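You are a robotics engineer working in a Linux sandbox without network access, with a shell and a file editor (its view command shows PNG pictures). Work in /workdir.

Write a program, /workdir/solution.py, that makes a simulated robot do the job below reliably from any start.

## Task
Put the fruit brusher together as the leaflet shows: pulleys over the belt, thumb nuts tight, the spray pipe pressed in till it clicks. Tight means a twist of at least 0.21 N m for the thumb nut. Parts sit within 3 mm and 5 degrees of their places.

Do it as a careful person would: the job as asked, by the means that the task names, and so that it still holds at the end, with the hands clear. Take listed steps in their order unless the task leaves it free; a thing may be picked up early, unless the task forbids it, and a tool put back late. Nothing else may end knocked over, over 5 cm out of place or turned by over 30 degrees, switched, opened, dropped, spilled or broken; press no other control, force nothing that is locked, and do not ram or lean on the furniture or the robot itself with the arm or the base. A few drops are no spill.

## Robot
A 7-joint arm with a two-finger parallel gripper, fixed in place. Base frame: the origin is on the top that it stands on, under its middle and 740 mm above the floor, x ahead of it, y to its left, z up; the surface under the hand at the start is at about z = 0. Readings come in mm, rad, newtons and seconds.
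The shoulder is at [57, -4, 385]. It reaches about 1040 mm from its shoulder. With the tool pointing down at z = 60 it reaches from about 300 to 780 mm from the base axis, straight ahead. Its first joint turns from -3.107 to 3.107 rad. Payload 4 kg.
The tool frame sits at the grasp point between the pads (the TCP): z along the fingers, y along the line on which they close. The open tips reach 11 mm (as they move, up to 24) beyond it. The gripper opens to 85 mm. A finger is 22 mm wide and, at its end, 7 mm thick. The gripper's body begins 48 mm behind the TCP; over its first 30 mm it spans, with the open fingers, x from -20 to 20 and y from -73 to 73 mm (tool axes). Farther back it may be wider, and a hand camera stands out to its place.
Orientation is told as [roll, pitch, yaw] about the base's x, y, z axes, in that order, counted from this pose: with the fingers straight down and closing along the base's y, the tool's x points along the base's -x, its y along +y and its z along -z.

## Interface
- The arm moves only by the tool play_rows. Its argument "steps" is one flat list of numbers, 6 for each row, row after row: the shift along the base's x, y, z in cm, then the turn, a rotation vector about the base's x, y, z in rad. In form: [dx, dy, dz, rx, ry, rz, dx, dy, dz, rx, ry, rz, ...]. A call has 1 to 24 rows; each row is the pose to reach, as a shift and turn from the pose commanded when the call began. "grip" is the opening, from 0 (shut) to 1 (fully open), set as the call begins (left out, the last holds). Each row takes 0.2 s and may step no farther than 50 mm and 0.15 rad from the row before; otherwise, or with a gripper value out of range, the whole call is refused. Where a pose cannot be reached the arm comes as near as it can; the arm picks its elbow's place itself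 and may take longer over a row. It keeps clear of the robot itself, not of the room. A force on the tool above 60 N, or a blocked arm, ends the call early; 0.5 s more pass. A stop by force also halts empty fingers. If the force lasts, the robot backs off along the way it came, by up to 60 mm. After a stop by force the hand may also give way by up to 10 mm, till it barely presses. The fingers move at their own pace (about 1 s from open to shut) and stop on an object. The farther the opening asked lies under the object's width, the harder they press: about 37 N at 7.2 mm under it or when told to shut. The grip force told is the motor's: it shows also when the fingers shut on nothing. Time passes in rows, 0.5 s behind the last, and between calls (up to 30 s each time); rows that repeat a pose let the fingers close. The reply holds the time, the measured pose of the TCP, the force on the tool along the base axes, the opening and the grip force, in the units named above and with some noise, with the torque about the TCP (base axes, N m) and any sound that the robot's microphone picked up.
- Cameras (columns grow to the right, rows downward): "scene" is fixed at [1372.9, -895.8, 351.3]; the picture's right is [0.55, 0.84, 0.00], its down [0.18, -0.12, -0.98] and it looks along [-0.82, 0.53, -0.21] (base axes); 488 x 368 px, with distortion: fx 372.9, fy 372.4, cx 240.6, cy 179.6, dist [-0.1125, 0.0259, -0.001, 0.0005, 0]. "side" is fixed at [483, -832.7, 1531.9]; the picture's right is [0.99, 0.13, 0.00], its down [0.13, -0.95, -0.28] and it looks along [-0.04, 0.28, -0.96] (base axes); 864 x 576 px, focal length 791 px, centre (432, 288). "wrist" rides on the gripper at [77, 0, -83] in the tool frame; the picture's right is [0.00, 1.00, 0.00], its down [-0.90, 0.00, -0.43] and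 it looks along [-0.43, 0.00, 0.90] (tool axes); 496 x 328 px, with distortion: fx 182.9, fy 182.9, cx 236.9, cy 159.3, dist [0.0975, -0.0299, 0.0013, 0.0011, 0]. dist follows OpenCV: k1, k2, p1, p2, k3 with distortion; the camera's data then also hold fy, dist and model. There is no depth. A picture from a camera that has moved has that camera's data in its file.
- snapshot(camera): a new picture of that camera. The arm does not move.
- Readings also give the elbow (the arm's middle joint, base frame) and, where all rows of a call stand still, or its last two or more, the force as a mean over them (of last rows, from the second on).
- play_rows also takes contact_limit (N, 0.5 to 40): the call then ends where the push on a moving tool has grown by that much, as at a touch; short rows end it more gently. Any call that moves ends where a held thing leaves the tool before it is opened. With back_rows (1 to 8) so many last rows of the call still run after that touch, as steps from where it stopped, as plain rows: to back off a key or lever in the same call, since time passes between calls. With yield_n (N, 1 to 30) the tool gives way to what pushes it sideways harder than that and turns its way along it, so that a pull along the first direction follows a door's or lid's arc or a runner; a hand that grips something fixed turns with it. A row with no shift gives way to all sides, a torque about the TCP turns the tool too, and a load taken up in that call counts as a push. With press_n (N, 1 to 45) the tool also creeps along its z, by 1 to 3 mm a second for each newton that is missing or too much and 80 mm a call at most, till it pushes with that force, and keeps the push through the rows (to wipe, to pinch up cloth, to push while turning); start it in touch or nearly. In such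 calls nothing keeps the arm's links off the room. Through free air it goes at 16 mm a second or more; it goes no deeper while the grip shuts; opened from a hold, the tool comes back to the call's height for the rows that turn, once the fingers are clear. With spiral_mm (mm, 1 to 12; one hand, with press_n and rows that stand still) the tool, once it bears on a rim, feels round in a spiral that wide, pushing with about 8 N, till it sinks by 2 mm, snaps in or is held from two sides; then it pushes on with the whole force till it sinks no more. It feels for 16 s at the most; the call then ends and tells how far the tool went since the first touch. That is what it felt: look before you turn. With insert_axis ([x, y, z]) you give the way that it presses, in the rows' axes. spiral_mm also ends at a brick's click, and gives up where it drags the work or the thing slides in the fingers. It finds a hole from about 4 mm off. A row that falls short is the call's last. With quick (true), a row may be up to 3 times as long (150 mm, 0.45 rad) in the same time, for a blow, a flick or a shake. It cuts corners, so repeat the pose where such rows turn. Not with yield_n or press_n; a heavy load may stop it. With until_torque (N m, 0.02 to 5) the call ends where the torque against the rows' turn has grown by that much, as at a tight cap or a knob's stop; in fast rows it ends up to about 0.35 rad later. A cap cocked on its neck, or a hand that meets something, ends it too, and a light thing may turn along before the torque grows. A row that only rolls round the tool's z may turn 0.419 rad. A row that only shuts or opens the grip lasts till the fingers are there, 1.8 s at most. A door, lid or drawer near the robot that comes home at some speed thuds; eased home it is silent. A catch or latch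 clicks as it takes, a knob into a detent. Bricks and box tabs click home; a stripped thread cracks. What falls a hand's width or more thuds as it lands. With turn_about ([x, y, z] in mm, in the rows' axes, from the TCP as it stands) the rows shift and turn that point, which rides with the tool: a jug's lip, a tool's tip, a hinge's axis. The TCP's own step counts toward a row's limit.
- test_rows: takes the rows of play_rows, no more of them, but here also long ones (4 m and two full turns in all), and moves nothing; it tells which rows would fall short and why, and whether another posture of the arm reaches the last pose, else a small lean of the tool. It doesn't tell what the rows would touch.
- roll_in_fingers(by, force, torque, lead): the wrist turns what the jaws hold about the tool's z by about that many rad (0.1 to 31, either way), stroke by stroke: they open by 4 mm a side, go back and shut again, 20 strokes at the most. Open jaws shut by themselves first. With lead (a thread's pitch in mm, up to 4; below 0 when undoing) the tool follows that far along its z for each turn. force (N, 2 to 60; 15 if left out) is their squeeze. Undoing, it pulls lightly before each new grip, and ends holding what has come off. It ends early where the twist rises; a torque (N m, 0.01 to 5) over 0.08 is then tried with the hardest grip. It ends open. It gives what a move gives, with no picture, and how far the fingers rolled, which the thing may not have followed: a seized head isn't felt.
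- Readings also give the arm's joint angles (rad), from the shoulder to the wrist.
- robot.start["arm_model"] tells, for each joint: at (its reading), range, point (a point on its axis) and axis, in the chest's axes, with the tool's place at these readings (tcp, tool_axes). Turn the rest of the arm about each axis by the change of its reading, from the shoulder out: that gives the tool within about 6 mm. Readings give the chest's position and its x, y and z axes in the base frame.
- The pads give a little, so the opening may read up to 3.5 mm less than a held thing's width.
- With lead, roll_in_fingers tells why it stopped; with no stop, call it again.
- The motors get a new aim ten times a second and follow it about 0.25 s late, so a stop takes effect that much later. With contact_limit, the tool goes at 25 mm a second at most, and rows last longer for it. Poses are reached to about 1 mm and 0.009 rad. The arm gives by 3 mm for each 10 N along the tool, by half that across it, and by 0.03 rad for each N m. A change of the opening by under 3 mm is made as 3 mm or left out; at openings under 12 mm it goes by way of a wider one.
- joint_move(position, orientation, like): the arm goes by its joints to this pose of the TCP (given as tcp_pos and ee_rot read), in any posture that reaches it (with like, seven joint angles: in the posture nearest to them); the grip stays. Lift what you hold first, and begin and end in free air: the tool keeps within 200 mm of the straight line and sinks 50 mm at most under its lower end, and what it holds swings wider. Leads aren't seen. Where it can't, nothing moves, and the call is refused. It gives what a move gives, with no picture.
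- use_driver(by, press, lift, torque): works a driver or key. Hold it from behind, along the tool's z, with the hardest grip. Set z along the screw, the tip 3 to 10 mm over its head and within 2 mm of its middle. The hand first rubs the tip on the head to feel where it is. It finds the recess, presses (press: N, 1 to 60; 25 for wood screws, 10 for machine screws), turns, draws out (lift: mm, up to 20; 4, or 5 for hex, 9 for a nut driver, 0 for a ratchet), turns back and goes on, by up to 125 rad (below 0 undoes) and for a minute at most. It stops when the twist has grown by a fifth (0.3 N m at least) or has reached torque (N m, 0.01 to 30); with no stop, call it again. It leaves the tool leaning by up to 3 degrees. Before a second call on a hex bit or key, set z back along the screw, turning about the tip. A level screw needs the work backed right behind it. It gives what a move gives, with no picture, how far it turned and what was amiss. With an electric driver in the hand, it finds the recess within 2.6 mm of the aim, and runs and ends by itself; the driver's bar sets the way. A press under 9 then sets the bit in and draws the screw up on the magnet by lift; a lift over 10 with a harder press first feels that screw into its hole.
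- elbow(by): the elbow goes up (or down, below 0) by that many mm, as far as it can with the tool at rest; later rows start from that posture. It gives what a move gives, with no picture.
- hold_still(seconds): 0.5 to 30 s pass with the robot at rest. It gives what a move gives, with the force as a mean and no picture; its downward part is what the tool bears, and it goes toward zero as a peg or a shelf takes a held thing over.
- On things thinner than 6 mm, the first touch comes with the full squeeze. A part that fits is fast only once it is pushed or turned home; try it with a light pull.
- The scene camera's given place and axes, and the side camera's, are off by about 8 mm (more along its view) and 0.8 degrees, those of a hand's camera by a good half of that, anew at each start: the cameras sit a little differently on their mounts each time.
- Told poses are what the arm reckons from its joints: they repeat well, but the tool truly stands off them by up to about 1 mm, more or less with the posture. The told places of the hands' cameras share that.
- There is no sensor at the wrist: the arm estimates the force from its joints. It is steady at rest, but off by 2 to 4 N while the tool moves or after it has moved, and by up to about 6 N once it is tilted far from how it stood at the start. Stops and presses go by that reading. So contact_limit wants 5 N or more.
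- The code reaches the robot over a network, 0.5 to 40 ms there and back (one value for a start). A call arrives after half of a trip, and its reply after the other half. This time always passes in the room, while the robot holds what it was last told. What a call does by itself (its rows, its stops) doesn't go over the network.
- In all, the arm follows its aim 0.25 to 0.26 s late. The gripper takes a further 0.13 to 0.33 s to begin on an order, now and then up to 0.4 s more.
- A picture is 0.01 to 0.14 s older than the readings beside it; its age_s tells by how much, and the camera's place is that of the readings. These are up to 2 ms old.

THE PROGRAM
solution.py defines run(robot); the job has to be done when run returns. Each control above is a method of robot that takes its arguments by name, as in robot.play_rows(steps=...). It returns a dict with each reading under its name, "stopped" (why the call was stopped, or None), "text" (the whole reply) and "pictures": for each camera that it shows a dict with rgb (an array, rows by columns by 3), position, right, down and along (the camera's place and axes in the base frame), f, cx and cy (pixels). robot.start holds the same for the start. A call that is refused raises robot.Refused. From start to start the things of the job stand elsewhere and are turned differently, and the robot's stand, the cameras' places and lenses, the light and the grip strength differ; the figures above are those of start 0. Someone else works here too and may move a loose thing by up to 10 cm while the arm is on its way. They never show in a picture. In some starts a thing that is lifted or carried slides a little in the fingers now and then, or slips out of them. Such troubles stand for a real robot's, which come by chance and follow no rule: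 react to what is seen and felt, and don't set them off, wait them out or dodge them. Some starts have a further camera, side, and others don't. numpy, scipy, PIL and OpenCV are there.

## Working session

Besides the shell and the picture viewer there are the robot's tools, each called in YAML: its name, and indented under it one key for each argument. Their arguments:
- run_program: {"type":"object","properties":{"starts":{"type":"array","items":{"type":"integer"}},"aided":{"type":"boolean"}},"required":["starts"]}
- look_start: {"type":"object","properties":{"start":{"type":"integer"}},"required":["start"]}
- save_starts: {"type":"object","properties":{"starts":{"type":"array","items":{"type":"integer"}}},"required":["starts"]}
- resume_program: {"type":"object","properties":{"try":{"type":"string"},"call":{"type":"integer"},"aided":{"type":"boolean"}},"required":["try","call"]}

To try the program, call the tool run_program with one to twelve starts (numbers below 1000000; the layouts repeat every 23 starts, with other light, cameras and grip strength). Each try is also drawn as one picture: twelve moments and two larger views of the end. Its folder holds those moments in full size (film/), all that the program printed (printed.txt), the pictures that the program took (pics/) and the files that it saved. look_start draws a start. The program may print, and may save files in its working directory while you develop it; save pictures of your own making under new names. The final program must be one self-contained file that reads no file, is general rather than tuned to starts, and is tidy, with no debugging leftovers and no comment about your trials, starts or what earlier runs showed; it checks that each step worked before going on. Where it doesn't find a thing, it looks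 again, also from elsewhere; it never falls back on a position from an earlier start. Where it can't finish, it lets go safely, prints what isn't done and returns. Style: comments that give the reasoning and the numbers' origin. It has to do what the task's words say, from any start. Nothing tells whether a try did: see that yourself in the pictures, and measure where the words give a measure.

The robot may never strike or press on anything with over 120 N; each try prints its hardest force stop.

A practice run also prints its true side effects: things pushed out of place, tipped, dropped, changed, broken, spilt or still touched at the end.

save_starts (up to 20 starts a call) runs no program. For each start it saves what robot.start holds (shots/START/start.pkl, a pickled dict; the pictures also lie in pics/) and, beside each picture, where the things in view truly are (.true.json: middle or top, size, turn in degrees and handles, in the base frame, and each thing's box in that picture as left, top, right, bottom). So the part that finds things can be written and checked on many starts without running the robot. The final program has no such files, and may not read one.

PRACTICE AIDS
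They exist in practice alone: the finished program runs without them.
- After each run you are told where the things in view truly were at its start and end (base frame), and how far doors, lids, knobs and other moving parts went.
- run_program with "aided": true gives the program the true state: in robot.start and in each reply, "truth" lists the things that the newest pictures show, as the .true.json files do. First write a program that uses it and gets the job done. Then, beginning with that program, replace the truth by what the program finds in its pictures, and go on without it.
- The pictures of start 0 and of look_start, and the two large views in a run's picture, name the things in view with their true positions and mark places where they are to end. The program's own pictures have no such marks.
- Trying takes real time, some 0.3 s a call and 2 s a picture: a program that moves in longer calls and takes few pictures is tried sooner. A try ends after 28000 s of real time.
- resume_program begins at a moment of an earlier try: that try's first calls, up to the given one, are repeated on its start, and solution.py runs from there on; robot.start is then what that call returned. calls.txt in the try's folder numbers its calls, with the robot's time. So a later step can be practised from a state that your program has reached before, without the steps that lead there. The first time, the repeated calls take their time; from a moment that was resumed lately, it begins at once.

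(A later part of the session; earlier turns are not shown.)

```bash
cd /workdir; cat src/e_finding.py
```

```text
# ----------------------------------------------------------------------- finding things

CELL = 2.5  # mm per cell of a top view: about one pixel from the survey's height


def ramp(value, low, high):
    return np.clip((value - low) / (high - low), 0, 1)


@functools.lru_cache(maxsize=64)
def colour_map(view, colour):
    """How much each pixel has of a colour, 0 to 1.  Ratios make it blind to brightness."""
    r, g, b = np.moveaxis(np.log(cv2.GaussianBlur(view.rgb, (0, 0), 0.6) + 8), -1, 0)
    green = ramp(g - r, 0.06, 0.2) * ramp(g - b, -0.1, 0.03)
    if colour == "green":
        return green
    if colour == "blue":
        return ramp(b - r, 0.3, 0.6) * ramp(b - g, 0.15, 0.35)
    if colour == "red":
        return ramp((r - g) - 1.3 * (g - b), 0.08, 0.3) * ramp(r - b, 0.1, 0.3)
    if colour == "yellow":
        return ramp((g - b) - 1.5 * (r - g), 0.15, 0.45)
    # Pale is whatever is less orange than this picture's wood, which cancels a colour cast.
    wooden = view.free & (r - b > 0.27) & (r - g > 0.1) & (g - b > 0.1) & (r - b < 1) & (g > 3.9)
    if wooden.sum() < 500:
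        return np.zeros_like(r)
    warmth, light = np.median((r - b)[wooden]), np.median(g[wooden])
    if colour == "wood":
        return ramp(np.abs(warmth - (r - b)), 0.25, 0.15)
    return (ramp(warmth - (r - b), 0.1, 0.3) * ramp(g - light, -0.7, -0.35)
            * ramp(warmth - (r - b), 1.0, 0.8) * (1 - green))


def top_view(views, colour, origin, xs, ys, height, known=None):
    """A level slice through the room: in each cell, how far the views agree on the colour.

    A thing shows at its true place from every side only in a slice through it.  Views count
    by their sharpness, and not where `known` solids hide the cell.
    Gives the slice and the pose of its first cell.
    """
    corner = origin @ shift(xs[0], ys[0], height)
    size = round((xs[1] - xs[0]) / CELL), round((ys[1] - ys[0]) / CELL)
    columns, rows = np.meshgrid(np.arange(size[0]), np.arange(size[1]))
    cells = apply(corner, np.stack([columns, rows, 0 * rows], -1) * CELL)
    coarse = cells[1::4, 1::4]
    total, weights = np.zeros(rows.shape, np.float32), np.zeros(rows.shape, np.float32)
    for view in views:
        rays = coarse - view.eye
        weight = (300 / np.linalg.norm(rays, axis=-1)) ** 3 * view.sees(coarse)
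        seen = weight > 0
        if known is not None:
            weight[seen] *= ~known.hide(coarse[seen], view.eye)
        pixels = view.project(cells).astype(np.float32)
        weight = cv2.resize(weight.astype(np.float32), size) * view.lookup(view.free, pixels)
        total += weight * cv2.remap(colour_map(view, colour), pixels, None, cv2.INTER_LINEAR)
        weights += weight
    return total / (weights + 0.01), corner


def patches(image, corner, size, rim, least):
    """Poses of the patches of this length and width that stand out from their rim, best first."""
    height, width = image.shape
    inner = tuple(2 * round(s / CELL / 2) + 1 for s in size)
    outer = tuple(s + 2 * round(rim / CELL) for s in inner)
    share = inner[0] * inner[1] / (outer[0] * outer[1])
    side = math.ceil(math.hypot(height, width))
    best, best_yaw = np.zeros_like(image), np.zeros_like(image)
    # Turn in steps that move the patch's ends by a third of its width; a square needs none.
    count = 1 if size[0] == size[1] else max(12, math.ceil(math.pi * size[0] / size[1] * 1.5))
    for yaw in np.arange(count) * math.pi / count:
        warp = cv2.getRotationMatrix2D((width / 2, height / 2), yaw / DEG, 1)
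        warp[:, 2] += (side - width) / 2, (side - height) / 2
        turned = cv2.warpAffine(image, warp, (side, side))
        score = (cv2.blur(turned, inner) - cv2.blur(turned, outer)) / (1 - share)
        score = cv2.warpAffine(score, warp, (width, height), flags=cv2.WARP_INVERSE_MAP | 1)
        best_yaw[score > best] = yaw
        best = np.maximum(best, score)
    while best.max() > least:
        row, column = map(int, np.unravel_index(best.argmax(), best.shape))
        yaw = float(best_yaw[row, column])
        yield corner @ upright(column * CELL, row * CELL, 0, yaw)
        around = ((column, row), (inner[0] + min(inner) / 2, inner[1] + min(inner) / 2), yaw / DEG)
        cv2.fillConvexPoly(best, cv2.boxPoints(around).round().astype(np.int32), 0)


LEVEL = (5, 5, 0.3, 1e-4, 1e-4, 0.2)    # freedom of a thing that stands on the table
LEANING = (9, 9, 0.5, 0.01, 1e-3, 0.1)  # and of the leaflet, whose lean may differ a little


def best_views(views, point, count, others=None):
    """The nearest few views in which the point and its surroundings are in plain sight."""
    probes = point + 12 * np.array([X, -X, Y, -Y, 0 * Z])

    def plain(view):
        seen = view.sees(probes)
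        if others is not None:
            seen &= ~others.hide(probes, view.eye)
        return seen.sum() >= 4

    nearest = sorted(views, key=lambda view: np.linalg.norm(view.eye - point))
    return list(itertools.islice(filter(plain, nearest), count))


def find_frame(views):
    """The frame's pose, or None.  Its green gives a place, its edges must then bear it out."""
    image, corner = top_view(views, "green", np.eye(4), (-400, 1000), (-950, 950), 25)
    for patch in itertools.islice(patches(image, corner, (260, 200), 50, 0.3), 3):
        near = best_views(views, patch[:3, 3], 2)
        if not near:
            continue
        places = [patch @ upright(0, 0, -25, (quarter * 90 + k * 3) * DEG)
                  for quarter in range(4) for k in range(-4, 5)]
        place = search(near, FRAME, places, 40)
        place, share = fit(near, FRAME, place, (9, 9, 5, 0.01, 0.01, 0.1), reaches=(5, 3, 2, 1.5))
        # The frame is nearly alike from both ends; only the belt settles which is which.
        belt = apply(place, line((-100, 110, 50), (100, 110, 50), 20)[:, :3])
        red = max(view.lookup(colour_map(view, "red"), view.project(belt)).mean() for view in near)
        if share > 0.5 and red > 0.25:
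            return upright(place[0, 3], place[1, 3], 0, yaw_of(place))
    return None


def find_leaflet(views, frame):
    """The leaflet's pose, or None.  It stands somewhere behind the belt and faces the frame.

    Its lower edge and corners are a step from wood to pale, which no line of its print is.
    """
    pairs = [(on_leaflet(u, 10), (u, -12, 0)) for u in np.linspace(-200, 200, 12)]
    pairs += [(on_leaflet(side * 200, v), on_leaflet(side * 220, v))
              for side in (-1, 1) for v in range(6, 50, 8)]
    spots = apply(frame, list(itertools.product(range(-330, 270, 7), range(110, 370, 7), [0])))
    best, best_place = -math.inf, None
    for yaw in yaw_of(frame) + np.arange(-20, 21, 2) * DEG:
        points = spots[:, None, None] + apply(turn(Z, yaw), pairs)
        steps = np.zeros(len(spots))
        for view in views:
            pixels = view.project(points)
            pale = view.lookup(colour_map(view, "pale"), pixels)
            steps += ((pale[..., 0] - pale[..., 1]) * view.lookup(view.free, pixels).all(-1)).sum(1)
        if steps.max() > best:
            best, best_place = steps.max(), upright(*spots[steps.argmax()], yaw)
    known = Solids(moved(frame, FRAME.solids) + STAND)
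    place = search(views, LEAFLET, [best_place @ turn(Z, k * DEG) for k in range(-3, 4)], 15, known)
    place, share = fit(views, LEAFLET, place, LEANING, known, (5, 3, 2, 1.5))
    return place if share > 0.55 and best > 0.4 * len(pairs) * len(views) else None


def find_table(views, frame, known):
    """The table's outline: the hull of all stretches of wood larger than a sheet of paper."""
    wood, corner = top_view(views, "wood", frame, (-800, 800), (-450, 550), 0, known)
    wood = cv2.morphologyEx((wood > 0.6).astype(np.uint8), cv2.MORPH_OPEN, np.ones((9, 9)))
    _, labels = cv2.connectedComponents(wood)
    rows, columns = np.nonzero(wood * (np.bincount(labels.ravel())[labels] * CELL ** 2 > 200 ** 2))
    points = np.r_[apply(corner, CELL * np.c_[columns, rows, 0 * rows]), apply(frame, FRAME.points)]
    return cv2.convexHull(points[:, :2].astype(np.float32))


def inset(table, points):
    """How far inside the table's outline the outermost of these points is."""
    return min(cv2.pointPolygonTest(table, (float(x), float(y)), True) for x, y, _ in points)


def read_leaflet(views, leaflet, others):
    """The rollers in their order from the sockets on, or None if that is not plain to see.

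    The last panel shows the brusher from above with the sockets on the left; the rollers are
    four stripes 19 mm apart in it.
    """
    stripes = [apply(leaflet, [on_leaflet(127.5 + 19 * k + du, v) for du in (-3, 0, 3)
                               for v in range(48, 78, 6)]) for k in range(4)]
    for view in best_views(views, stripes[2][7], 3, others):
        if not view.sees(np.concatenate(stripes)).all():
            continue
        colours = [view.lookup(view.rgb, view.project(stripe)).mean(0) + 8 for stripe in stripes]
        warmth = np.array([math.log(r / b) for r, _, b in colours])
        if (warmth > 0.5).sum() == 2 and (warmth < 0.1).sum() == 2:
            return [SPONGE if w > 0.5 else BRUSH for w in warmth]
    return None


SURE, LIKELY, POSSIBLE = 0.72, 0.52, 0.4  # shares of a part's edge points that lie on edges


def locate(views, shape, spot, span, others, rests):
    """The pose of a loose part that lies near this spot in one of these rests, and its share.

    A long part lies about along the spot's x axis, a small one may be turned any way.
    """
    turns = np.arange(0, 180, 12) if shape.patch[0] == shape.patch[1] else np.arange(-6, 7, 3)
    fits = []
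    for rest in rests:
        for half in (0, 180):
            places = [spot @ turn(Z, (half + angle) * DEG) @ rest for angle in turns]
            place = search(views, shape, places, span, others)
            place, share = fit(views, shape, place, LEVEL, others, (2.5, 2, 1.5),
                               about=place @ inverse(rest))
            # It takes a fall to lie otherwise than usual, so that has to fit clearly better.
            fits.append((share - 0.08 * (rest is not shape.rests[0]), place, share))
        merit, place, share = max(fits, key=lambda found: found[0])
        if merit > SURE:
            break
    if shape is BLOCK and place[2, 2] > 0.9 and not shows_slot(views, place):
        place = place @ shift(0, 0, 30) @ turn(X, math.pi)
    return place, share


def shows_slot(views, place):
    """A block's outline is the same upside down, but then its top has one even shade."""
    points = apply(place, [[(x, y, 30) for y in range(-4, 5, 2)] for x in range(-7, 8)])
    shades = [view.lookup(view.rgb, view.project(points)).mean((1, 2)) for view in views]
    return any(np.ptp(shade) > 0.05 * shade.max() for shade in shades)


def on_ground(frame, spot):
    """The spot, set on the table or, if it is over that, on the frame's plate."""
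    x, y, _ = apply(inverse(frame), spot[:3, 3])
    over_plate = -149 < x < 124 and -102 < y < 121
    return upright(spot[0, 3], spot[1, 3], PLATE_TOP * over_plate, yaw_of(spot))


def find_parts(views, shape, frame, table, area, known, count):
    """What may be `count` parts of this shape in an area round the frame, and some more.

    Gives pairs of a pose and the share of edges that bear it out, the best first.
    """
    found = []
    # One slice, just under the parts' tops, serves all the rests that are about as high.
    heights = [max(0.8 * apply(rest, shape.points)[:, 2].max(), rest[2, 3]) for rest in shape.rests]
    groups = [shape.rests] if np.ptp(heights) < 15 else [[rest] for rest in shape.rests]
    for rests, height in zip(groups, heights):
        image, corner = top_view(views, shape.colour, frame, *area, height, known)
        # Taking away what is much wider than the part rids the slice of the floor.
        width = round((shape.patch[1] + 30) / CELL)
        image = cv2.morphologyEx(image, cv2.MORPH_TOPHAT, np.ones((width, width)))
        spots = (on_ground(frame, patch) for patch in patches(image, corner, shape.patch, 8, 0.15))
        spots = (spot for spot in spots if inset(table, [spot[:3, 3]]) > -10
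                 and known.clearance(apply(spot, [(0, 0, 12)])) > 3)
        for spot in itertools.islice(spots, 2 * count + 6):
            near = best_views(views, spot[:3, 3] + height * Z, 3, known)
            if near and sum(share > SURE for _, share in found) < count + 2:
                place, share = locate(near, shape, spot, 10, known, rests)
                # One view alone cannot tell a part from a like patch at another depth.
                found.append((place, share if len(near) > 1 else min(share, LIKELY + 0.01)))
    return sorted((pair for pair in found if pair[1] > POSSIBLE), key=lambda pair: -pair[1])


def colour_poses(views, shape, near, alike):
    """Poses at any height and tilt that cover the part's colour in every view, the best first.

    Of many poses drawn at random round the place `near`, the best climb by ever smaller steps.
    Where the hand shows, or known solids that are `alike` in colour, a pixel says little.
    """
    random = np.random.default_rng(0)
    points = random.choice(skin(shape.solids, 4), 60) - shape.middle
    maps = [np.where(view.free, colour_map(view, shape.colour) * (1 - 0.7 * view.covered(alike)),
                     0.3) for view in views]

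    def cover(middles, axes, blur):
        placed = middles[:, None] + points @ axes.transpose(0, 2, 1)
        return sum(view.lookup(cv2.GaussianBlur(image, (0, 0), blur), view.project(placed)).mean(1)
                   for view, image in zip(views, maps))

    middles = near * [1, 1, 0] + random.uniform((-160, -160, 5), (160, 160, 125), (30000, 3))
    axes = Rotation.from_quat(random.normal(size=(30000, 4))).as_matrix()
    best = np.argsort(-cover(middles, axes, 3))[:400]
    middles, axes = middles[best], axes[best]
    for step in np.geomspace(12, 0.6, 200):
        spin = Rotation.from_rotvec(random.normal(0, step / shape.size, middles.shape)).as_matrix()
        trial = middles + random.normal(0, step / 2, middles.shape), spin @ axes
        better = cover(*trial, 0.5 + step / 4) > cover(middles, axes, 0.5 + step / 4)
        middles[better], axes[better] = trial[0][better], trial[1][better]
    return [pose(middles[i], axes[i]) @ pose(-shape.middle)
            for i in np.argsort(-cover(middles, axes, 0.5))[:80]]


def settle(views, shape, places, known):
    """The best pose near these for a part that lies on other things, and its share.

    The best fits are jolted and turned over a few times, to get them out of near misses.
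    """
    random = np.random.default_rng(0)

    def judge(place):
        place, share = fit(views, shape, place, [6] * 3 + [6 / shape.size] * 3, known, (4, 3, 2, 1.5))
        # It must lie on something, and not in it; the plain hulls may overlap by a few mm.
        room = known.clearance(apply(place, np.r_[shape.points, [shape.middle]]))
        return place, share - 0.03 * max(room - 3, -4 - room, 0)

    def jolt(place):
        over = turn(np.eye(3)[random.integers(3)], random.choice([0, 0, 90, -90, 180]) * DEG)
        change = nudge(random.normal(0, [3] * 3 + [3 / shape.size] * 3))
        return place @ pose(shape.middle) @ change @ over @ pose(-shape.middle)

    fits = list(map(judge, places))
    for _ in range(4):
        fits = sorted(fits, key=lambda pair: -pair[1])[:5]
        fits += [judge(jolt(place)) for place, _ in fits for _ in range(8)]
    return max(fits, key=lambda pair: pair[1])


def find_seated(views, shape, seats, known):
    """The best pose for a part that has fallen into one of these seats, and its share."""
    places = [seat @ upright(0, 0, height, angle * DEG) for seat in seats for height in (0, 7)
              for angle in ((-15, 0, 15) if shape is NUT else (0,))]
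    return max((fit(views, shape, place, (1, 1, 4, 0.05, 0.05, 0.1), known) for place in places),
               key=lambda pair: pair[1], default=(None, 0))
```

```bash
cd /workdir; cat src/f_planning.py; cat src/g_workshop.py
```

```text
# ----------------------------------------------------------------------------- planning

TABLE = [box((-1500, 1500), (-1500, 1500), (-50, 0))]
ROOM = 20.0  # clearance on the way between two places; the arm lags and cuts corners


class Load:
    """What sweeps through the room with the tool: the hand, and a part in it if there is one."""

    def __init__(self, opening, shape=None, grip=None):
        self.hand = hand_points(round(opening))
        self.all = self.hand
        if shape is not None:
            self.all = np.r_[self.hand, apply(inverse(grip), shape.points)]


def in_reach(tool):
    """The wrist must be within the arm's span, and not so near that the elbow is at its end."""
    return 275 < wrist_span(tool) < ARM_SPAN


def trace(kinematics, joints, path, obstacles):
    """The joints at the path's end, or None if the arm cannot follow it with its links clear."""
    for tool in path:
        joints = kinematics.solve(joints, tool)
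        if joints is None:
            return None
        if obstacles.clearance(kinematics.link_points(joints), 60) < LINK_RADIUS + 5:
            return None
    return joints


def route(kinematics, start, joints, goal, load, obstacles, floor=30.0):
    """The lowest free path from start to goal and the joints at its end, or None.

    It also keeps clear of the height `floor`, under which things may be that aren't known.
    """
    def gaps(tool):
        points = apply(tool, load.all)
        return np.array([obstacles.clearance(points, ROOM), points[:, 2].min() - floor])

    ends = [(tool, gaps(tool)) for tool in (start, goal)]

    def free(tool):
        # Near an end the path need not have more room than that end has.
        need = [np.minimum(gap - 0.5 + 0.2 * apart(tool, end)[0], ROOM) for end, gap in ends]
        return (gaps(tool) >= np.minimum(*need)).all()

    for rise, bulge in ((0, 0), (1, 0), (25, 0), (50, 0), (80, 0), (120, 0), (80, 50), (120, -50),
                        (170, 0), (150, 100), (230, 0), (300, 0)):
        path = swing(start, joints, goal, rise, bulge)
        if not all(map(in_reach, path[1:])):
            continue
        steps = (straight(a, b, 24, 0.08) for a, b in zip([start] + path, path))
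        if all(map(free, itertools.chain.from_iterable(steps))):
            arrived = trace(kinematics, joints, path, obstacles)
            if arrived is not None:
                return path, arrived
    return None


def viewpoints(target, distance, twist=0.0, outward=12 * DEG, sideways=0.0):
    """Tool poses that show the target from this distance, nearest to the wished-for first."""
    bearing = polar(pose(target, DOWN))[0]
    changes = itertools.product(range(-50, 51, 10), (0, -20, 20), (0, -50, 50))
    for lean, side, spin in sorted(changes, key=lambda c: abs(c[0]) + 1.2 * abs(c[1]) + abs(c[2])):
        tool = from_polar([bearing, 0, 0, wrap(twist + spin * DEG), sideways + side * DEG,
                           -outward - lean * DEG])
        tool[:3, 3] = target - tool[:3, :3] @ (CAMERA + distance * SIGHT)
        if in_reach(tool):
            yield tool


BACK = 55.0   # the hand looks at a part from this far back along its fingers
PEEK = 12.0   # a held part is measured this far above its first possible touch
RELEASE = 8.0  # the fingers open by this much to let go
RISE = 45.0   # a part is lifted by this much before it is carried off


def raised(tool, height):
    return shift(0, 0, height) @ tool


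def backed(tool, distance):
    return tool @ shift(0, 0, -distance)


def lean_of(tool):
    return math.acos(np.clip(-tool[2, 2], -1, 1))


def strain(tool):
    """How unhandy a pose is: leaning, wound up in the wrist, or at the end of the reach."""
    return ((lean_of(tool) / 0.5) ** 2 + (polar(tool)[3] / 2.6) ** 4
            + max(0, wrist_span(tool) - 690) / 25)


class Grasp:
    """A way to hold a part: `grip` is the tool's pose in the part's frame.

    Jaws that come askew first turn the part square to them, to the pose `squared`.
    """

    def __init__(self, thing, tool, squared, width, cost, fitting):
        self.thing, self.width, self.cost = thing, width, cost
        self.grip, self.squaring = inverse(squared) @ tool, inverse(thing.place) @ squared
        self.askew = apart(squared, thing.place)[1] > 4 * DEG
        self.fitting = fitting and not self.askew  # whether the part can be put in with it
        self.slant = math.acos(np.clip(-self.grip[2, 2], -1, 1))
        self.opening = self.escape = None  # the planner fills these in

    @property
    def tool(self):
        return self.thing.place @ self.squaring @ self.grip

    def close(self):
        self.thing.place, self.squaring = self.thing.place @ self.squaring, np.eye(4)
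        self.thing.perched = False

    def resting(self, tip=0.0):
        """The part's axes if it is set down after about this turn round the jaws' axis."""
        lying = (self.thing.place @ self.squaring)[:3, :3]
        return self.thing.handling.levelled(rot(self.tool[:3, 1] * tip) @ lying)

    def righted(self):
        """The same for a turn that rights a fallen part, if the hand then leans by under 66."""
        for axes in map(self.resting, (90 * DEG, -90 * DEG)):
            if axes[2, 2] > self.resting()[2, 2] + 0.5 and (axes @ self.grip[:3, :3])[2, 2] < -0.4:
                return axes
        return None

    @property
    def lift(self):
        """Straight up out of the notches of a rack, then on with a step aside if need be."""
        return [pose(share * self.escape) @ raised(self.tool, height)
                for share, height in ((0, 15), (0.65, 16), (1, RISE))]

    @property
    def load(self):
        return Load(self.width, self.thing.shape, self.grip)


def grasps(thing):
    """The grasps that are within reach, the handiest first."""
    handling, result = thing.handling, []
    points, length = apply(thing.place, thing.shape.points), thing.place[:3, :3] @ handling.length
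    for (jaw, (axis, width)), offset in itertools.product(
            enumerate(handling.jaws + handling.other_jaws), handling.offsets):
        across = unit(np.cross(length, Z + 1e-6)) if axis is None else thing.place[:3, :3] @ axis
        if abs(across[2]) > 0.45:
            continue
        point = thing.middle + offset * length
        if axis is not None:
            point[2] = points[np.linalg.norm((points - point)[:, :2], axis=1) < 20, 2].max()
            point[2] -= handling.sink
        for skew in handling.skews:
            closing = rot(Z * skew) @ unit(across * [1, 1, 0])
            squared = pose(point, arc(across, closing)) @ pose(-point) @ thing.place
            yaw = math.atan2(-closing[0], closing[1])
            for flip, roll, pitch, (k, bite) in itertools.product(
                    (0, math.pi), handling.rolls, handling.pitches, enumerate(handling.bites)):
                axes = rot(Z * (yaw + flip)) @ rot(X * roll) @ rot(Y * pitch) @ DOWN
                tool = pose(point + axes[:, 2] * (bite - finger_tip(width)), axes)
                if in_reach(tool):
                    eye = np.abs(apply(inverse(squared) @ tool, CAMERA)[:2])
                    cost = (strain(tool) + 0.7 * k + abs(offset) / 20 + abs(skew) / 0.1 + width / 50
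                            + np.maximum(handling.eye - eye, 0).sum() / 8)
                    result.append(Grasp(thing, tool, squared, width, cost, jaw < len(handling.jaws)))
    return sorted(result, key=lambda grasp: grasp.cost)


class Planner:
    """Plans how one part gets from where it lies to one of several goals."""

    def __init__(self, kinematics, thing, scenery, holders):
        self.kinematics, self.thing = kinematics, thing
        self.scenery = Solids(scenery)
        self.others = Solids(scenery + holders + TABLE)
        self.itself = Solids(moved(thing.place, thing.shape.room))
        self.all = Solids(scenery + holders + TABLE + moved(thing.place, thing.shape.room))

    def clear(self, tools, points, margin, solids=None):
        return all(in_reach(tool) and (solids or self.others).clearance(
            apply(tool, points), margin + 1) >= margin for tool in tools)

    def can_take(self, grasp):
        """Whether the hand gets to the part and away with it; settles the opening and escape."""
        way = [backed(grasp.tool, distance) for distance in np.linspace(0, BACK, 5)]
        if not self.clear(way[:1], hand_points(round(grasp.width)), 2):
            return False
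        points = apply(inverse(grasp.tool) @ self.thing.place, self.thing.shape.points)
        width = 2 * np.abs(points[np.abs(points[:, 0]) < 15, 1]).max()
        for gap in (9, 6.5, 4):
            grasp.opening = round(min(width, grasp.width + 16) + 2 * gap)
            hand = hand_points(grasp.opening)
            if self.clear(way, hand, 2.5) and self.clear(way, hand, 2, self.itself):
                break
        else:
            return False
        # A roller's end may lie under the robot's plate.  Just out of its notches it has 12 mm
        # of play along its axle, and more than that along the rack.
        load, across = grasp.load, unit(grasp.tool[:3, 1] * [1, 1, 0])
        escapes = [12 * np.cross(Z, across)] + [step * across for step in (12, 30, 55, 85)]
        room = min(2, self.scenery.clearance(apply(grasp.tool, load.all)) - 0.1)
        for grasp.escape in [0 * X] + [side * step for step in escapes for side in (1, -1)]:
            way = straight(*grasp.lift[1:], 7)
            if self.clear(way, load.hand, 2) and self.clear(way, load.all, room, self.scenery):
                return True
        return False

    def can_put(self, grasp, goal):
        """Whether the hand gets down to the goal with the part, opens there and comes away."""
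        tool = goal @ grasp.grip
        down = [raised(tool, height) for height in (0, 15, 30, 50, 75)]
        away = [backed(tool, distance) for distance in np.linspace(0, BACK, 5)]
        return (self.clear(away, hand_points(round(grasp.width + RELEASE)), 1.2)
                and self.clear(down, hand_points(round(grasp.width)), 1.2))

    def carry(self, grasp, start, joints, goal, height):
        """The path that brings the held part to this height over the goal, or None."""
        tool = goal @ grasp.grip
        high = raised(tool, height + 25)
        way = route(self.kinematics, start, joints, high, grasp.load, self.others)
        if way and trace(self.kinematics, way[1], straight(high, tool) + [backed(tool, BACK)],
                         self.others) is not None:
            return way[0] + straight(high, raised(tool, height), 13)
        return None

    def best_goals(self, grasp, goals, count):
        """The handiest few of these (cost, goal) pairs that suit the grasp, with their full costs."""
        ranked = [(cost + strain(goal @ grasp.grip), goal) for cost, goal in goals
                  if (goal @ grasp.grip)[2, 2] < 0.05 and in_reach(goal @ grasp.grip)]
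        ranked.sort(key=lambda pair: pair[0])
        return list(itertools.islice((p for p in ranked if self.can_put(grasp, p[1])), count))

    def plan(self, start, joints, candidates, goals_for, height):
        """A grasp, the path to where it is looked at, and a goal; or None."""
        takeable = filter(self.can_take, candidates)
        for _ in range(3):
            batch = [(grasp, self.best_goals(grasp, goals_for(grasp), 3))
                     for grasp in itertools.islice(takeable, 10)]
            batch = [(grasp, goals) for grasp, goals in batch if goals]
            for grasp, goals in sorted(batch, key=lambda pair: pair[0].cost + pair[1][0][0]):
                path, lifted = self.reach_for(grasp, start, joints)
                for _, goal in goals if path else []:
                    if self.carry(grasp, grasp.lift[-1], lifted, goal, height):
                        return grasp, path, goal
        return None

    def reach_for(self, grasp, start, joints):
        """The path to where the part is looked at, and the joints once it is lifted."""
        hover = backed(grasp.tool, BACK)
        way = route(self.kinematics, start, joints, hover, Load(grasp.opening), self.all)
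        lifted = trace(self.kinematics, way[1], straight(hover, grasp.tool) + grasp.lift,
                       self.others) if way else None
        return (None, None) if lifted is None else (way[0], lifted)

    def plan_slide(self, start, joints, goal):
        """A grasp with which to slide the part level to the goal, and the path to it; or None."""
        places = straight(self.thing.place, goal, 20)
        for grasp in itertools.islice(filter(self.can_take, grasps(self.thing)), 40):
            way = [place @ grasp.grip for place in places]
            if self.clear(way, hand_points(round(grasp.width)), 5) and self.can_put(grasp, goal):
                path, lifted = self.reach_for(grasp, start, joints)
                way = [grasp.tool] + way + [backed(way[-1], BACK)]
                if path and trace(self.kinematics, lifted, way, self.others) is not None:
                    return grasp, path
        return None


def stand_places(start, others, table):
    """Places to which the pipe's stand can slide without touching anything, the nearest first."""
    points = np.r_[PIPE.points[::3], skin(PIPE_STAND, 12)]
    corners = skin(PIPE_STAND, 300)
    room = min(others.clearance(apply(start, points)) - 0.5, 8)
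    moves = itertools.product(range(-120, 121, 30), range(-210, 211, 30), range(-80, 81, 20))
    for x, y, angle in sorted(moves, key=lambda m: math.hypot(m[0], m[1], 1.5 * m[2]))[1:]:
        goal = start @ upright(x, y, 0, angle * DEG)
        if inset(table, apply(goal, corners)) > 15 and all(
                others.clearance(apply(place, points), 9) >= room
                for place in straight(start, goal, 10, 0.1)):
            yield goal


# ------------------------------------------------------------------------- the workshop

# Where to look, in the frame's own frame: a ring of places about 250 apart, which is half of
# what one picture covers, so that each part shows in several.
TABLE_AREA = (-640, 680), (-330, 330)
SURVEY = ((-200, 60), (-440, 60), (-440, -170), (-200, -190), (50, -190), (290, -170),
          (520, -150), (520, 90), (290, 110), (100, 150))


class Workshop:
    """Knows where everything is, and moves the camera to find out."""

    def __init__(self, robot):
        self.robot, self.arm = robot, Arm(robot)
        self.mount = np.eye(4)
        self.frame = self.leaflet = self.table = self.order = None
        self.things = []
        self.racked = []    # the poses of rollers in the rack; it stays when they are gone
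        self.stand = None   # the pose of the pipe in its stand, likewise

    @property
    def holders(self):
        solids = [solid for place in self.racked for solid in moved(place, RACK)]
        return solids + ([] if self.stand is None else moved(self.stand, PIPE_STAND))

    def parts(self, *without):
        return [solid for thing in self.things if thing not in without
                for solid in moved(thing.place, thing.shape.room)]

    def scenery(self, *without):
        solids = STAND + self.parts(*without)
        for place, shape in ((self.frame, FRAME), (self.leaflet, LEAFLET)):
            if place is not None:
                solids += moved(place, shape.room)
        return solids

    def background(self, shape, *without):
        """What may hide a part of this shape.  A part's own holder overlaps it, so is left out."""
        return Solids(self.scenery(*without) + ([] if HANDLING[shape].holder else self.holders))

    def loose(self, *shapes):
        """The parts of these shapes that are still to be fitted, the nearest first."""
        loose = [thing for thing in self.things if thing.shape in shapes and not thing.fitted]
        return sorted(loose, key=lambda thing: np.linalg.norm(thing.middle[:2] - SHOULDER[:2]))

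    def missing(self, shape):
        return COUNTS[shape] - sum(thing.shape is shape for thing in self.things)

    # Looking

    def look(self):
        picture = self.robot.snapshot(camera="wrist")["pictures"]["wrist"]
        return View(picture, self.arm.tool, self.arm.width, self.mount)

    def travel(self, tools):
        """Take the empty hand to the first of these poses that it can get to, and can open at."""
        floor = 280 if self.leaflet is None else 110  # the leaflet is 265 high, the pipe 106
        obstacles, load = Solids(self.scenery() + self.holders + TABLE), Load(self.arm.width)
        for tool in tools:
            points = apply(tool, np.r_[load.all, hand_points(OPEN)])
            if obstacles.clearance(points) < ROOM or points[:, 2].min() < floor:
                continue
            way = route(self.arm.kinematics, self.arm.aim, self.arm.joints, tool, load, obstacles,
                        floor)
            if way:
                with contextlib.suppress(Setback):
                    self.arm.follow(way[0])
                    return True
        return False

    def look_at(self, target, distance, **wishes):
        """A list with a view of the target; it is empty if the camera cannot get there."""
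        if not self.travel(viewpoints(target, distance, **wishes)):
            return []
        if self.arm.width < OPEN - 5:
            self.arm.grip(OPEN)  # open fingers hide the least
        return [self.look()]

    def tour(self, distance, twist=0.0):
        return [view for x, y in SURVEY
                for view in self.look_at(apply(self.frame, (x, y, 0)), distance, twist=twist)]

    def rest(self):
        """Take the hand up clear of everything, and set the arm at ease there."""
        arm = self.arm
        bearing = polar(pose(self.frame[:3, 3], DOWN))[0]
        places = [from_polar([bearing, radius, 390, 0, 0, 0]) for radius in (480, 560, 400)]
        with contextlib.suppress(Setback):
            if not self.travel(places):
                arm.feel(straight(arm.aim, raised(backed(arm.aim, 50), 50), 5), 15)
                if not self.travel(places):
                    return
            arm.ease_posture()

    def survey(self):
        """Find the frame, the leaflet, the table and the parts, and read the leaflet."""
        arm, views = self.arm, []
        arm.go(raised(arm.aim, max(0, 390 - arm.aim[2, 3])))
        if arm.joints[1] < 0 or abs(arm.joints[2]) > 1.3:
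            with contextlib.suppress(Setback):
                arm.ease_posture()
        for distance, bearing in itertools.product((470, 400), (0, -45, 45, -90, 90)):
            views += self.look_at(SHOULDER * X + 480 * rot(Z * bearing * DEG) @ X, distance)
            self.frame = find_frame(views[-3:])
            if self.frame is not None:
                break
        else:
            raise GiveUp("the frame was not found")
        for x, y in itertools.product((0, -150, 150), (130, 0)):
            views += self.look_at(apply(self.frame, (x, y, 0)), 450)
            self.leaflet = find_leaflet(views[-3:], self.frame)
            if self.leaflet is not None:
                break
        else:
            raise GiveUp("the leaflet was not found")
        # Views from well apart in turn and lean tell the mount's errors from the frame's.
        middle = apply(self.frame, (0, 0, 40))
        for twist, outward, sideways in ((0, 35, 0), (130, 0, 15), (0, -10, 0), (-130, 0, -15)):
            views += self.look_at(middle, 250, twist=twist * DEG, outward=outward * DEG,
                                  sideways=sideways * DEG)
        self.frame = calibrate(best_views(views, middle, 7), FRAME, self.frame)
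        views += self.tour(320)
        fixed = Solids(STAND + moved(self.frame, FRAME.solids))
        self.leaflet, _ = fit(views, LEAFLET, self.leaflet, LEANING, fixed, (4, 3, 2))
        self.table = find_table(views, self.frame, Solids(self.scenery()))
        self.order = read_leaflet(views, self.leaflet, fixed)
        for distance, twist in itertools.product((300, 230, 380), (0, 90)):
            if self.order is None:
                closer = self.look_at(apply(self.leaflet, on_leaflet(156, 60)), distance,
                                      twist=twist * DEG)
                self.order = read_leaflet(closer, self.leaflet, fixed)
        if self.order is None:
            raise GiveUp("the order of the rollers could not be read")
        self.take_stock(views)
        # A part that isn't known is also an obstacle that isn't known.
        if any(map(self.missing, COUNTS)):
            self.take_stock(views + self.tour(260, 90 * DEG))

    def take_stock(self, views, area=TABLE_AREA):
        """Add the missing parts that these views show.  What is unsure gets a closer look."""
        for shape in filter(self.missing, COUNTS):
            for place, share in find_parts(views, shape, self.frame, self.table, area,
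                                           self.background(shape), self.missing(shape)):
                room = self.background(shape).clearance(apply(place, shape.core))
                if not self.missing(shape) or room < 0:
                    continue
                thing = Thing(shape, place)
                self.things.append(thing)
                if share > SURE and place[2, 2] > 0.9:
                    self.mind_holder(thing)
                    continue
                closer = self.look_at(thing.middle, 240) + best_views(views, thing.middle, 1)
                if not closer or not self.relocate(thing, closer, 20):
                    self.things.remove(thing)

    def mind_holder(self, thing):
        """A stored part tells where its holder is."""
        if thing.stored and thing.shape is PIPE:
            self.stand = thing.place
        elif thing.stored:
            self.racked = [place for place in self.racked if apart(place, thing.place)[0] > 60]
            self.racked.append(thing.place)

    def relocate(self, thing, views, span):
        """Bring a loose part's pose up to date, if the views show it near where it was."""
        shape, others = thing.shape, self.background(thing.shape, thing)
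        if thing.perched:
            place = search(views, shape, [thing.place], span, others)
            place, share = fit(views, shape, place, (2, 2, 2, 0.05, 0.05, 0.05), others)
        else:
            along = thing.place[:3, :3] @ shape.rests[0][0, :3]
            spot = on_ground(self.frame, upright(*thing.middle, math.atan2(along[1], along[0])))
            place, share = locate(views, shape, spot, span, others, shape.rests)
        note("relocate", thing, place, share, views)
        if share < LIKELY:
            return False
        thing.place = thing.twin(place)
        self.mind_holder(thing)
        return True

    def add_perched(self, shape, near, views):
        """Add a missing part that these views show on or in other things near this place."""
        known = Solids(self.scenery() + self.holders + TABLE)
        alike = self.parts(*(thing for thing in self.things if thing.shape.colour != shape.colour))
        alike += STAND + moved(self.leaflet, LEAFLET.solids) + moved(self.frame, [BELT])
        vacant = [self.frame @ seat for seat in SEATS[shape] if all(
            apart(self.frame @ seat, thing.place)[0] > 12 for thing in self.things)]
        place, share = find_seated(views, shape, vacant, known)
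        if share < SURE:
            place, share = settle(views, shape, colour_poses(views, shape, near, alike), known)
        note("perched", shape, place, share, views, near, self)
        if share < POSSIBLE:
            return
        thing = Thing(shape, place, perched=True)
        self.things.append(thing)
        if share < SURE:
            closer = [view for side in (-1, 1) for view in self.look_at(
                thing.middle, 210, twist=side * 50 * DEG, sideways=side * 15 * DEG)]
            thing.place, share = settle(closer + views[:1], shape, [place], known)
            note("perched", shape, thing.place, share, closer + views[:1], near, self)
            if share < LIKELY:
                self.things.remove(thing)

    def hunt(self, shape, near=None):
        """Look for a missing part: round the place where it was lost, then all over the table."""
        wanted = self.missing(shape)
        if wanted and near is not None:
            x, y, _ = apply(inverse(self.frame), near)
            views = []
            for twist, outward, sideways in ((0, 5, 0), (100, 20, 10), (-100, -5, -15)):
                views += self.look_at(np.r_[near[:2], 40], 280, twist=twist * DEG,
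                                      outward=outward * DEG, sideways=sideways * DEG)
                if len(views) > 1:
                    self.take_stock(views, ((x - 300, x + 300), (y - 300, y + 300)))
                if self.missing(shape) < wanted:
                    return
            if len(views) > 1:
                self.add_perched(shape, near, views)
        for distance, twist in ((320, 0), (260, 90)):
            if wanted and self.missing(shape) == wanted:
                self.take_stock(self.tour(distance, twist * DEG))


def note(*args):
    pass
```

```bash
cd /workdir; sed -n 1,300p src/h_job.py
```

```text
# ------------------------------------------------------------------------------ the job

PITCH = 1.25   # of the studs' M8 thread
TIGHT = 0.4    # 0.21 is asked for; the wrist's estimate of a twist is only good to about 0.15
FASTENED = (NUT, PIPE)
MOST_MOVES = 5  # off the frame, two quarter turns to right it, nearer, and one to spare
NO_PLAN = 100  # the cost of a part that has to be fetched first: more than that of any grasp


class Job(Workshop):
    """Fits the parts, one after the other."""

    def __init__(self, robot):
        super().__init__(robot)
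        self.held = None   # the grasp, while a part is in the fingers
        self.lost = []     # shapes and last places of parts that have to be looked for
        self.misses = []   # tool poses at which a grip has failed
        self.detour = []   # the places that the pipe's stand has been slid away from
        self.doubts = []   # what was done, but could not be confirmed
        self.fast = False  # whether the last part taken was then screwed tight or clicked in

    def planner(self, thing, *without):
        return Planner(self.arm.kinematics, thing, self.scenery(thing, *without), self.holders)

    def lose(self, thing):
        self.things.remove(thing)
        self.lost.append((thing.shape, thing.middle))
        self.held = None

    # Choosing

    def untried(self, thing):
        return [grasp for grasp in grasps(thing)
                if not any(within(grasp.tool, miss, 8, 10 * DEG) for miss in self.misses)]

    def plan_fit(self, thing, seats, steepest):
        """A grasp, the path to it, the goal, and the one of these (shape, seat) pairs it is for."""
        handling = thing.handling
        own = [seat for shape, seat in seats if shape is thing.shape]
        goals = [(0, raised(self.frame @ seat @ twin, handling.drop))
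                 for seat in own for twin in handling.twins]
        fitting = [grasp for grasp in self.untried(thing)
                   if grasp.fitting and grasp.slant < steepest]
        plan = self.planner(thing).plan(self.arm.aim, self.arm.joints, fitting, lambda _: goals,
                                        handling.entry - handling.drop + PEEK)
        return plan and (*plan, min(own, key=lambda seat: apart(self.frame @ seat, plan[2])[0]))

    def plan_fetch(self, thing, candidates):
        """The same for a move to a better place to take it from, which has no seat.

        A block or nut that has fallen over is stood up on the way, if any grasp allows of that.
        """
        plan_for = functools.partial(self.planner(thing).plan, self.arm.aim, self.arm.joints)
        toppled = thing.shape in (BLOCK, NUT) and thing.place[2, 2] < 0.7
        righting = [grasp for grasp in candidates if toppled and grasp.righted() is not None]
        plan = (plan_for(righting, lambda g: self.resting_goals(g, g.righted(), 0), PEEK)
                or plan_for(candidates, lambda g: self.resting_goals(g, g.resting(), 50), PEEK))
        return plan and (*plan, None)

    def choose(self, seats):
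        """The next move, or None.  The nearest parts go first, which clears the way to the rest.

        A part that cannot be taken the way it has to go in is first set down in a better place;
        so is one that has fallen onto other things, as it is hard to tell there which way is up.
        """
        loose = self.loose(*(shape for shape, _ in seats))
        plans = itertools.chain(
            (self.plan_fit(thing, seats, thing.handling.steepest) for thing in loose
             if not thing.perched),
            (self.plan_fetch(thing, self.untried(thing)) for thing in loose
             if thing.moves < MOST_MOVES and not (thing.shape is PIPE and thing.stored)),
            (self.plan_fit(thing, seats, math.pi) for thing in loose))
        return next(filter(None, plans), None)

    def choose_neighbour(self, shapes):
        """A move that takes a loose part of another shape away from one of these, or None."""
        plans = (self.plan_fetch(other, self.untried(other))
                 for thing in self.loose(*shapes) for other in self.loose(*COUNTS)
                 if other.shape not in shapes and other.shape is not PIPE and other.moves < 2
                 and np.linalg.norm(other.middle - thing.middle) < 130)
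        return next(filter(None, plans), None)

    def resting_goals(self, grasp, axes, least):
        """(cost, pose) pairs for setting the part down on free table within easy reach.

        It lies with these axes but for a turn about the vertical, at `least` this far away.
        """
        thing, shape = grasp.thing, grasp.thing.shape
        others = Solids(self.scenery(thing) + self.holders)
        here = polar(pose(thing.middle, DOWN))[0]
        goals = []
        if shape is PIPE and self.stand is not None:
            goals += [(-5, self.stand @ twin) for twin in thing.handling.twins]
        for x, y in itertools.product(range(-450, 451, 30), range(-240, 181, 30)):
            spot = apply(self.frame, (x, y, 0))
            bearing, radius = polar(pose(spot, DOWN))[:2]
            distance = np.linalg.norm((spot - thing.middle)[:2])
            # An upright hand reaches the table from 240 to 730 out.
            if (distance < least or not 330 < radius < 710 or inset(self.table, [spot]) < 45
                    or others.clearance(np.array([spot + 3 * Z, spot + 60 * Z]), 60) < 40):
                continue
            for swivel in np.arange(-90, 91, 30) * DEG:
                goal = pose(spot, rot(Z * (bearing - here + swivel)) @ axes) @ pose(-shape.middle)
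                goal = raised(goal, -apply(goal, shape.points)[:, 2].min())
                room = others.clearance(apply(goal, shape.points[::3]), 45)
                if room > 22 and inset(self.table, apply(goal, shape.points[[0, -1]])) > 15:
                    cost = distance / 400 + (45 - room) / 12 + max(0, radius - 660) / 40
                    goals.append((cost, goal))
        return goals

    # Taking and setting down

    def take(self, grasp, path):
        """Go to the part, look at it again from close by, and grip it."""
        arm, thing = self.arm, grasp.thing
        arm.grip(grasp.opening)
        arm.follow(path)
        planned = thing.place
        if not self.relocate(thing, [self.look()], 10):
            self.lose(thing)
            raise Setback(f"a {thing.shape.name} is not where it was")
        if not within(planned, thing.place, 5, 6 * DEG):
            raise Setback(f"a {thing.shape.name} lies otherwise than planned")
        arm.go(backed(grasp.tool, BACK - 15))
        touched = arm.feel(straight(arm.aim, grasp.tool, 5), 12)
        if not touched:
            arm.grip(0)
        # The pads give by up to 3.5; a part gripped askew may stay on its corners.
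        if touched or not -3.6 < arm.width - grasp.width < (16 if grasp.askew else 3.5):
            self.misses.append(grasp.tool)
            self.lose(thing)
            arm.grip(grasp.opening)
            arm.go(backed(grasp.tool, BACK), 20)
            raise Setback(f"the fingers missed a {thing.shape.name}")
        grasp.close()
        self.held, self.fast = grasp, False

    def lift(self):
        """Lift the held part.  If it is caught, it goes back the way it came and is let go."""
        arm, thing = self.arm, self.held.thing
        corners = [arm.aim] + self.held.lift
        way = corners[:1] + [tool for a, b in zip(corners, corners[1:])
                             for tool in straight(a, b, 5)]
        if arm.feel(way[1:], 20):
            reached = np.argmin([apart(tool, arm.tool)[0] for tool in way])
            arm.feel(way[reached::-1], 20)
            self.misses.append(way[0])
            self.let_go()
            self.lose(thing)
            raise Setback(f"a {thing.shape.name} is caught")

    def carry(self, goal, height):
        grasp = self.held
        path = self.planner(grasp.thing).carry(grasp, self.arm.aim, self.arm.joints, goal, height)
        if path is None:
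            raise NoWay(f"there is no way to carry a {grasp.thing.shape.name}")
        self.arm.follow(path)
        if self.arm.width < grasp.width - 5:
            raise Dropped(f"a {grasp.thing.shape.name} has slipped out")

    def let_go(self):
        """Take the load off the fingers, open them a little, and back off along them."""
        arm, grasp = self.arm, self.held
        arm.aim = arm.aim if apart(arm.aim, arm.tool)[0] < 1 else arm.tool
        grasp.thing.place = arm.tool @ inverse(grasp.grip)
        self.held = None
        arm.grip(max(arm.width, grasp.width) + RELEASE)
        arm.follow([backed(arm.aim, distance) for distance in (8, 16, 25, 40, BACK)])

    def set_down(self, goal):
        """Lower the held part till the table or its stand bears it, let go, and see how it lies."""
        arm, grasp = self.arm, self.held
        if grasp.thing.shape is PIPE and goal[2, 2] > 0.9:
            self.insert(goal)
        else:
            self.carry(goal, PEEK)
            self.follow_slip(self.look())
            # Where the hand has room for that, it makes up for a slip.
            if self.planner(grasp.thing).can_put(grasp, goal):
                arm.go(raised(goal @ grasp.grip, PEEK), 10)
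            arm.feel(straight(arm.aim, raised(arm.aim, -PEEK - 1.5), 2.5), 7)
        self.let_go()
        grasp.thing.place = goal
        if not self.relocate(grasp.thing, [self.look()], 14):
            self.lose(grasp.thing)

    # Making room

    def make_room(self, shapes):
        """Slide the pipe's stand aside, if that is what keeps the hand from a part."""
        for pipe, thing in itertools.product(self.loose(PIPE), self.loose(*shapes)):
            if thing is pipe or not pipe.stored or thing.moves >= MOST_MOVES or self.detour[2:]:
                continue
            home, self.stand = pipe.place, None
            others = Solids(self.scenery(pipe) + self.holders)
            unhindered = self.planner(thing, pipe)
            wanted = list(itertools.islice(filter(unhindered.can_take, self.untried(thing)), 12))
            hands = [np.concatenate([apply(tool, hand_points(grasp.opening)) for tool in
                                     (grasp.tool, grasp.lift[-1], backed(grasp.tool, BACK + 30))])
                     for grasp in wanted]
            self.stand = home
            for place in stand_places(home, others, self.table) if wanted else []:
                there = Solids(moved(place, PIPE.room + PIPE_STAND))
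                freed = [grasp for grasp, hand in zip(wanted, hands) if there.clearance(hand) > 15]
                pipe.place = self.stand = place
                helps = freed and self.plan_fetch(thing, freed)
                pipe.place = self.stand = home
                plan = helps and self.planner(pipe).plan_slide(self.arm.aim, self.arm.joints, place)
                if plan:
                    self.detour.append(home)
                    self.slide(*plan, place)
                    return True
        return False

    def slide(self, grasp, path, goal):
        """Slide the stand by the pipe that is in it.  That takes 3 N, so 10 N are a touch."""
        pipe = grasp.thing
        note("slide", pipe.place, goal)
        self.take(grasp, path)
        try:
            self.arm.feel([raised(place @ grasp.grip, 1)
                           for place in straight(pipe.place, pipe.twin(goal), 5, 0.04)], 10)
        finally:
            self.let_go()
        if not self.relocate(pipe, [self.look()], 10):
            self.lose(pipe)

    def slide_back(self):
        """Take the stand back by one leg of its detour.  True once it is home."""
        if not self.detour:
            return True
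        for pipe in self.loose(PIPE):
            goal = pipe.twin(self.detour[-1])
            if pipe.is_at(goal, 8, 5 * DEG):
                self.detour.pop()
                return not self.detour
            plan = self.planner(pipe).plan_slide(self.arm.aim, self.arm.joints, goal)
            if plan is None:
                self.rest()
                raise NoWay("there is no way to slide the pipe's stand back")
            self.slide(*plan, goal)
        return False

    # Putting in

    def follow_slip(self, view, suspect=False):
        """The held part's pose in this view.  If it has slid in the fingers, the grasp follows."""
        grasp = self.held
        shape, expected = grasp.thing.shape, view.tool @ inverse(grasp.grip)
        pads = view.tool @ shift(0, 0, finger_tip(grasp.width) - 8)
        # Flat pads fix a part but for a slide along them and a turn about the jaws' axis.
        # The pipe can also swivel about its crossbar.
        roll, swivels = 0.003, [0]
        if shape is PIPE:
            roll, swivels = 0.02, np.arange(-9, 10, 1.5)
            pads[:3, 0], pads[:3, 2] = expected[:3, 1], np.cross(expected[:3, 1], pads[:3, 1])
            pads[:3, :3] = orthonormal(pads[:3, :3])
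        count = max(len(view.edges(shape, expected)[0]), 25)

        def merit(place):
            """How well the edges bear a pose out, less a price for the slip that it needs.

            A pose that hides most of the part behind the fingers must not win by its few edges.
            """
            match = Match(view, shape, place, None, 1.5)
            distance, angle = apart(place @ inverse(expected) @ pads, pads)
            price = 0.1 * ((distance / 12) ** 2 + (angle / (20 * DEG)) ** 2)
            return match.merit / max(match.count, count) - price

        def slid_by(middle, span):
            turned = [pads @ turn(Y, (middle + angle) * DEG) @ turn(X, swivel * DEG) @ inverse(pads)
                      @ expected for angle in range(-8, 9, 2) for swivel in swivels]
            start = search([view], shape, turned, span, plane=(pads[:3, 0], pads[:3, 2]))
            return fit([view], shape, start, (3, 0.8, 3, 2 * roll, 0.05, 0.004), about=pads)[0]

        seen, _ = fit([view], shape, expected, (0.8, 0.8, 0.6, roll, 0.01, 0.004), about=pads)
        slid = max(itertools.starmap(slid_by, ((0, 4), (0, 9), (-16, 9), (16, 9))), key=merit)
        # A brush's rings can pass for its end, so the case for a slip has to be a clearer one.
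        margin = 0.02 if suspect else 0.15 if shape is BRUSH else 0.07
        note("held", grasp, expected, seen, merit(seen), slid, merit(slid), view, merit(slid) > merit(seen) + margin)
        if merit(slid) < merit(seen) + margin:
            return seen
        grasp.grip = inverse(slid) @ view.tool
        return slid

    def frame_in(self, view, thing, place):
        """The frame's pose as this view has it, best near a part that is at this place."""
        others = Solids(self.parts(thing) + moved(place, thing.shape.room))
        frame, share = fit([view], FRAME, self.frame, (1.5, 1.5, 1.5, 0.004, 0.004, 0.005), others,
                           about=pose(place[:3, 3], self.frame[:3, :3]))
        note("frame", frame, share, view, others, self.frame)
        return frame if share > LIKELY else self.frame

    def measure(self, goal, suspect):
        """The tool's pose that brings the held part to the goal, from one picture of both.

        What errs in the camera's pose errs alike for the part and the frame, and drops out.
        """
```

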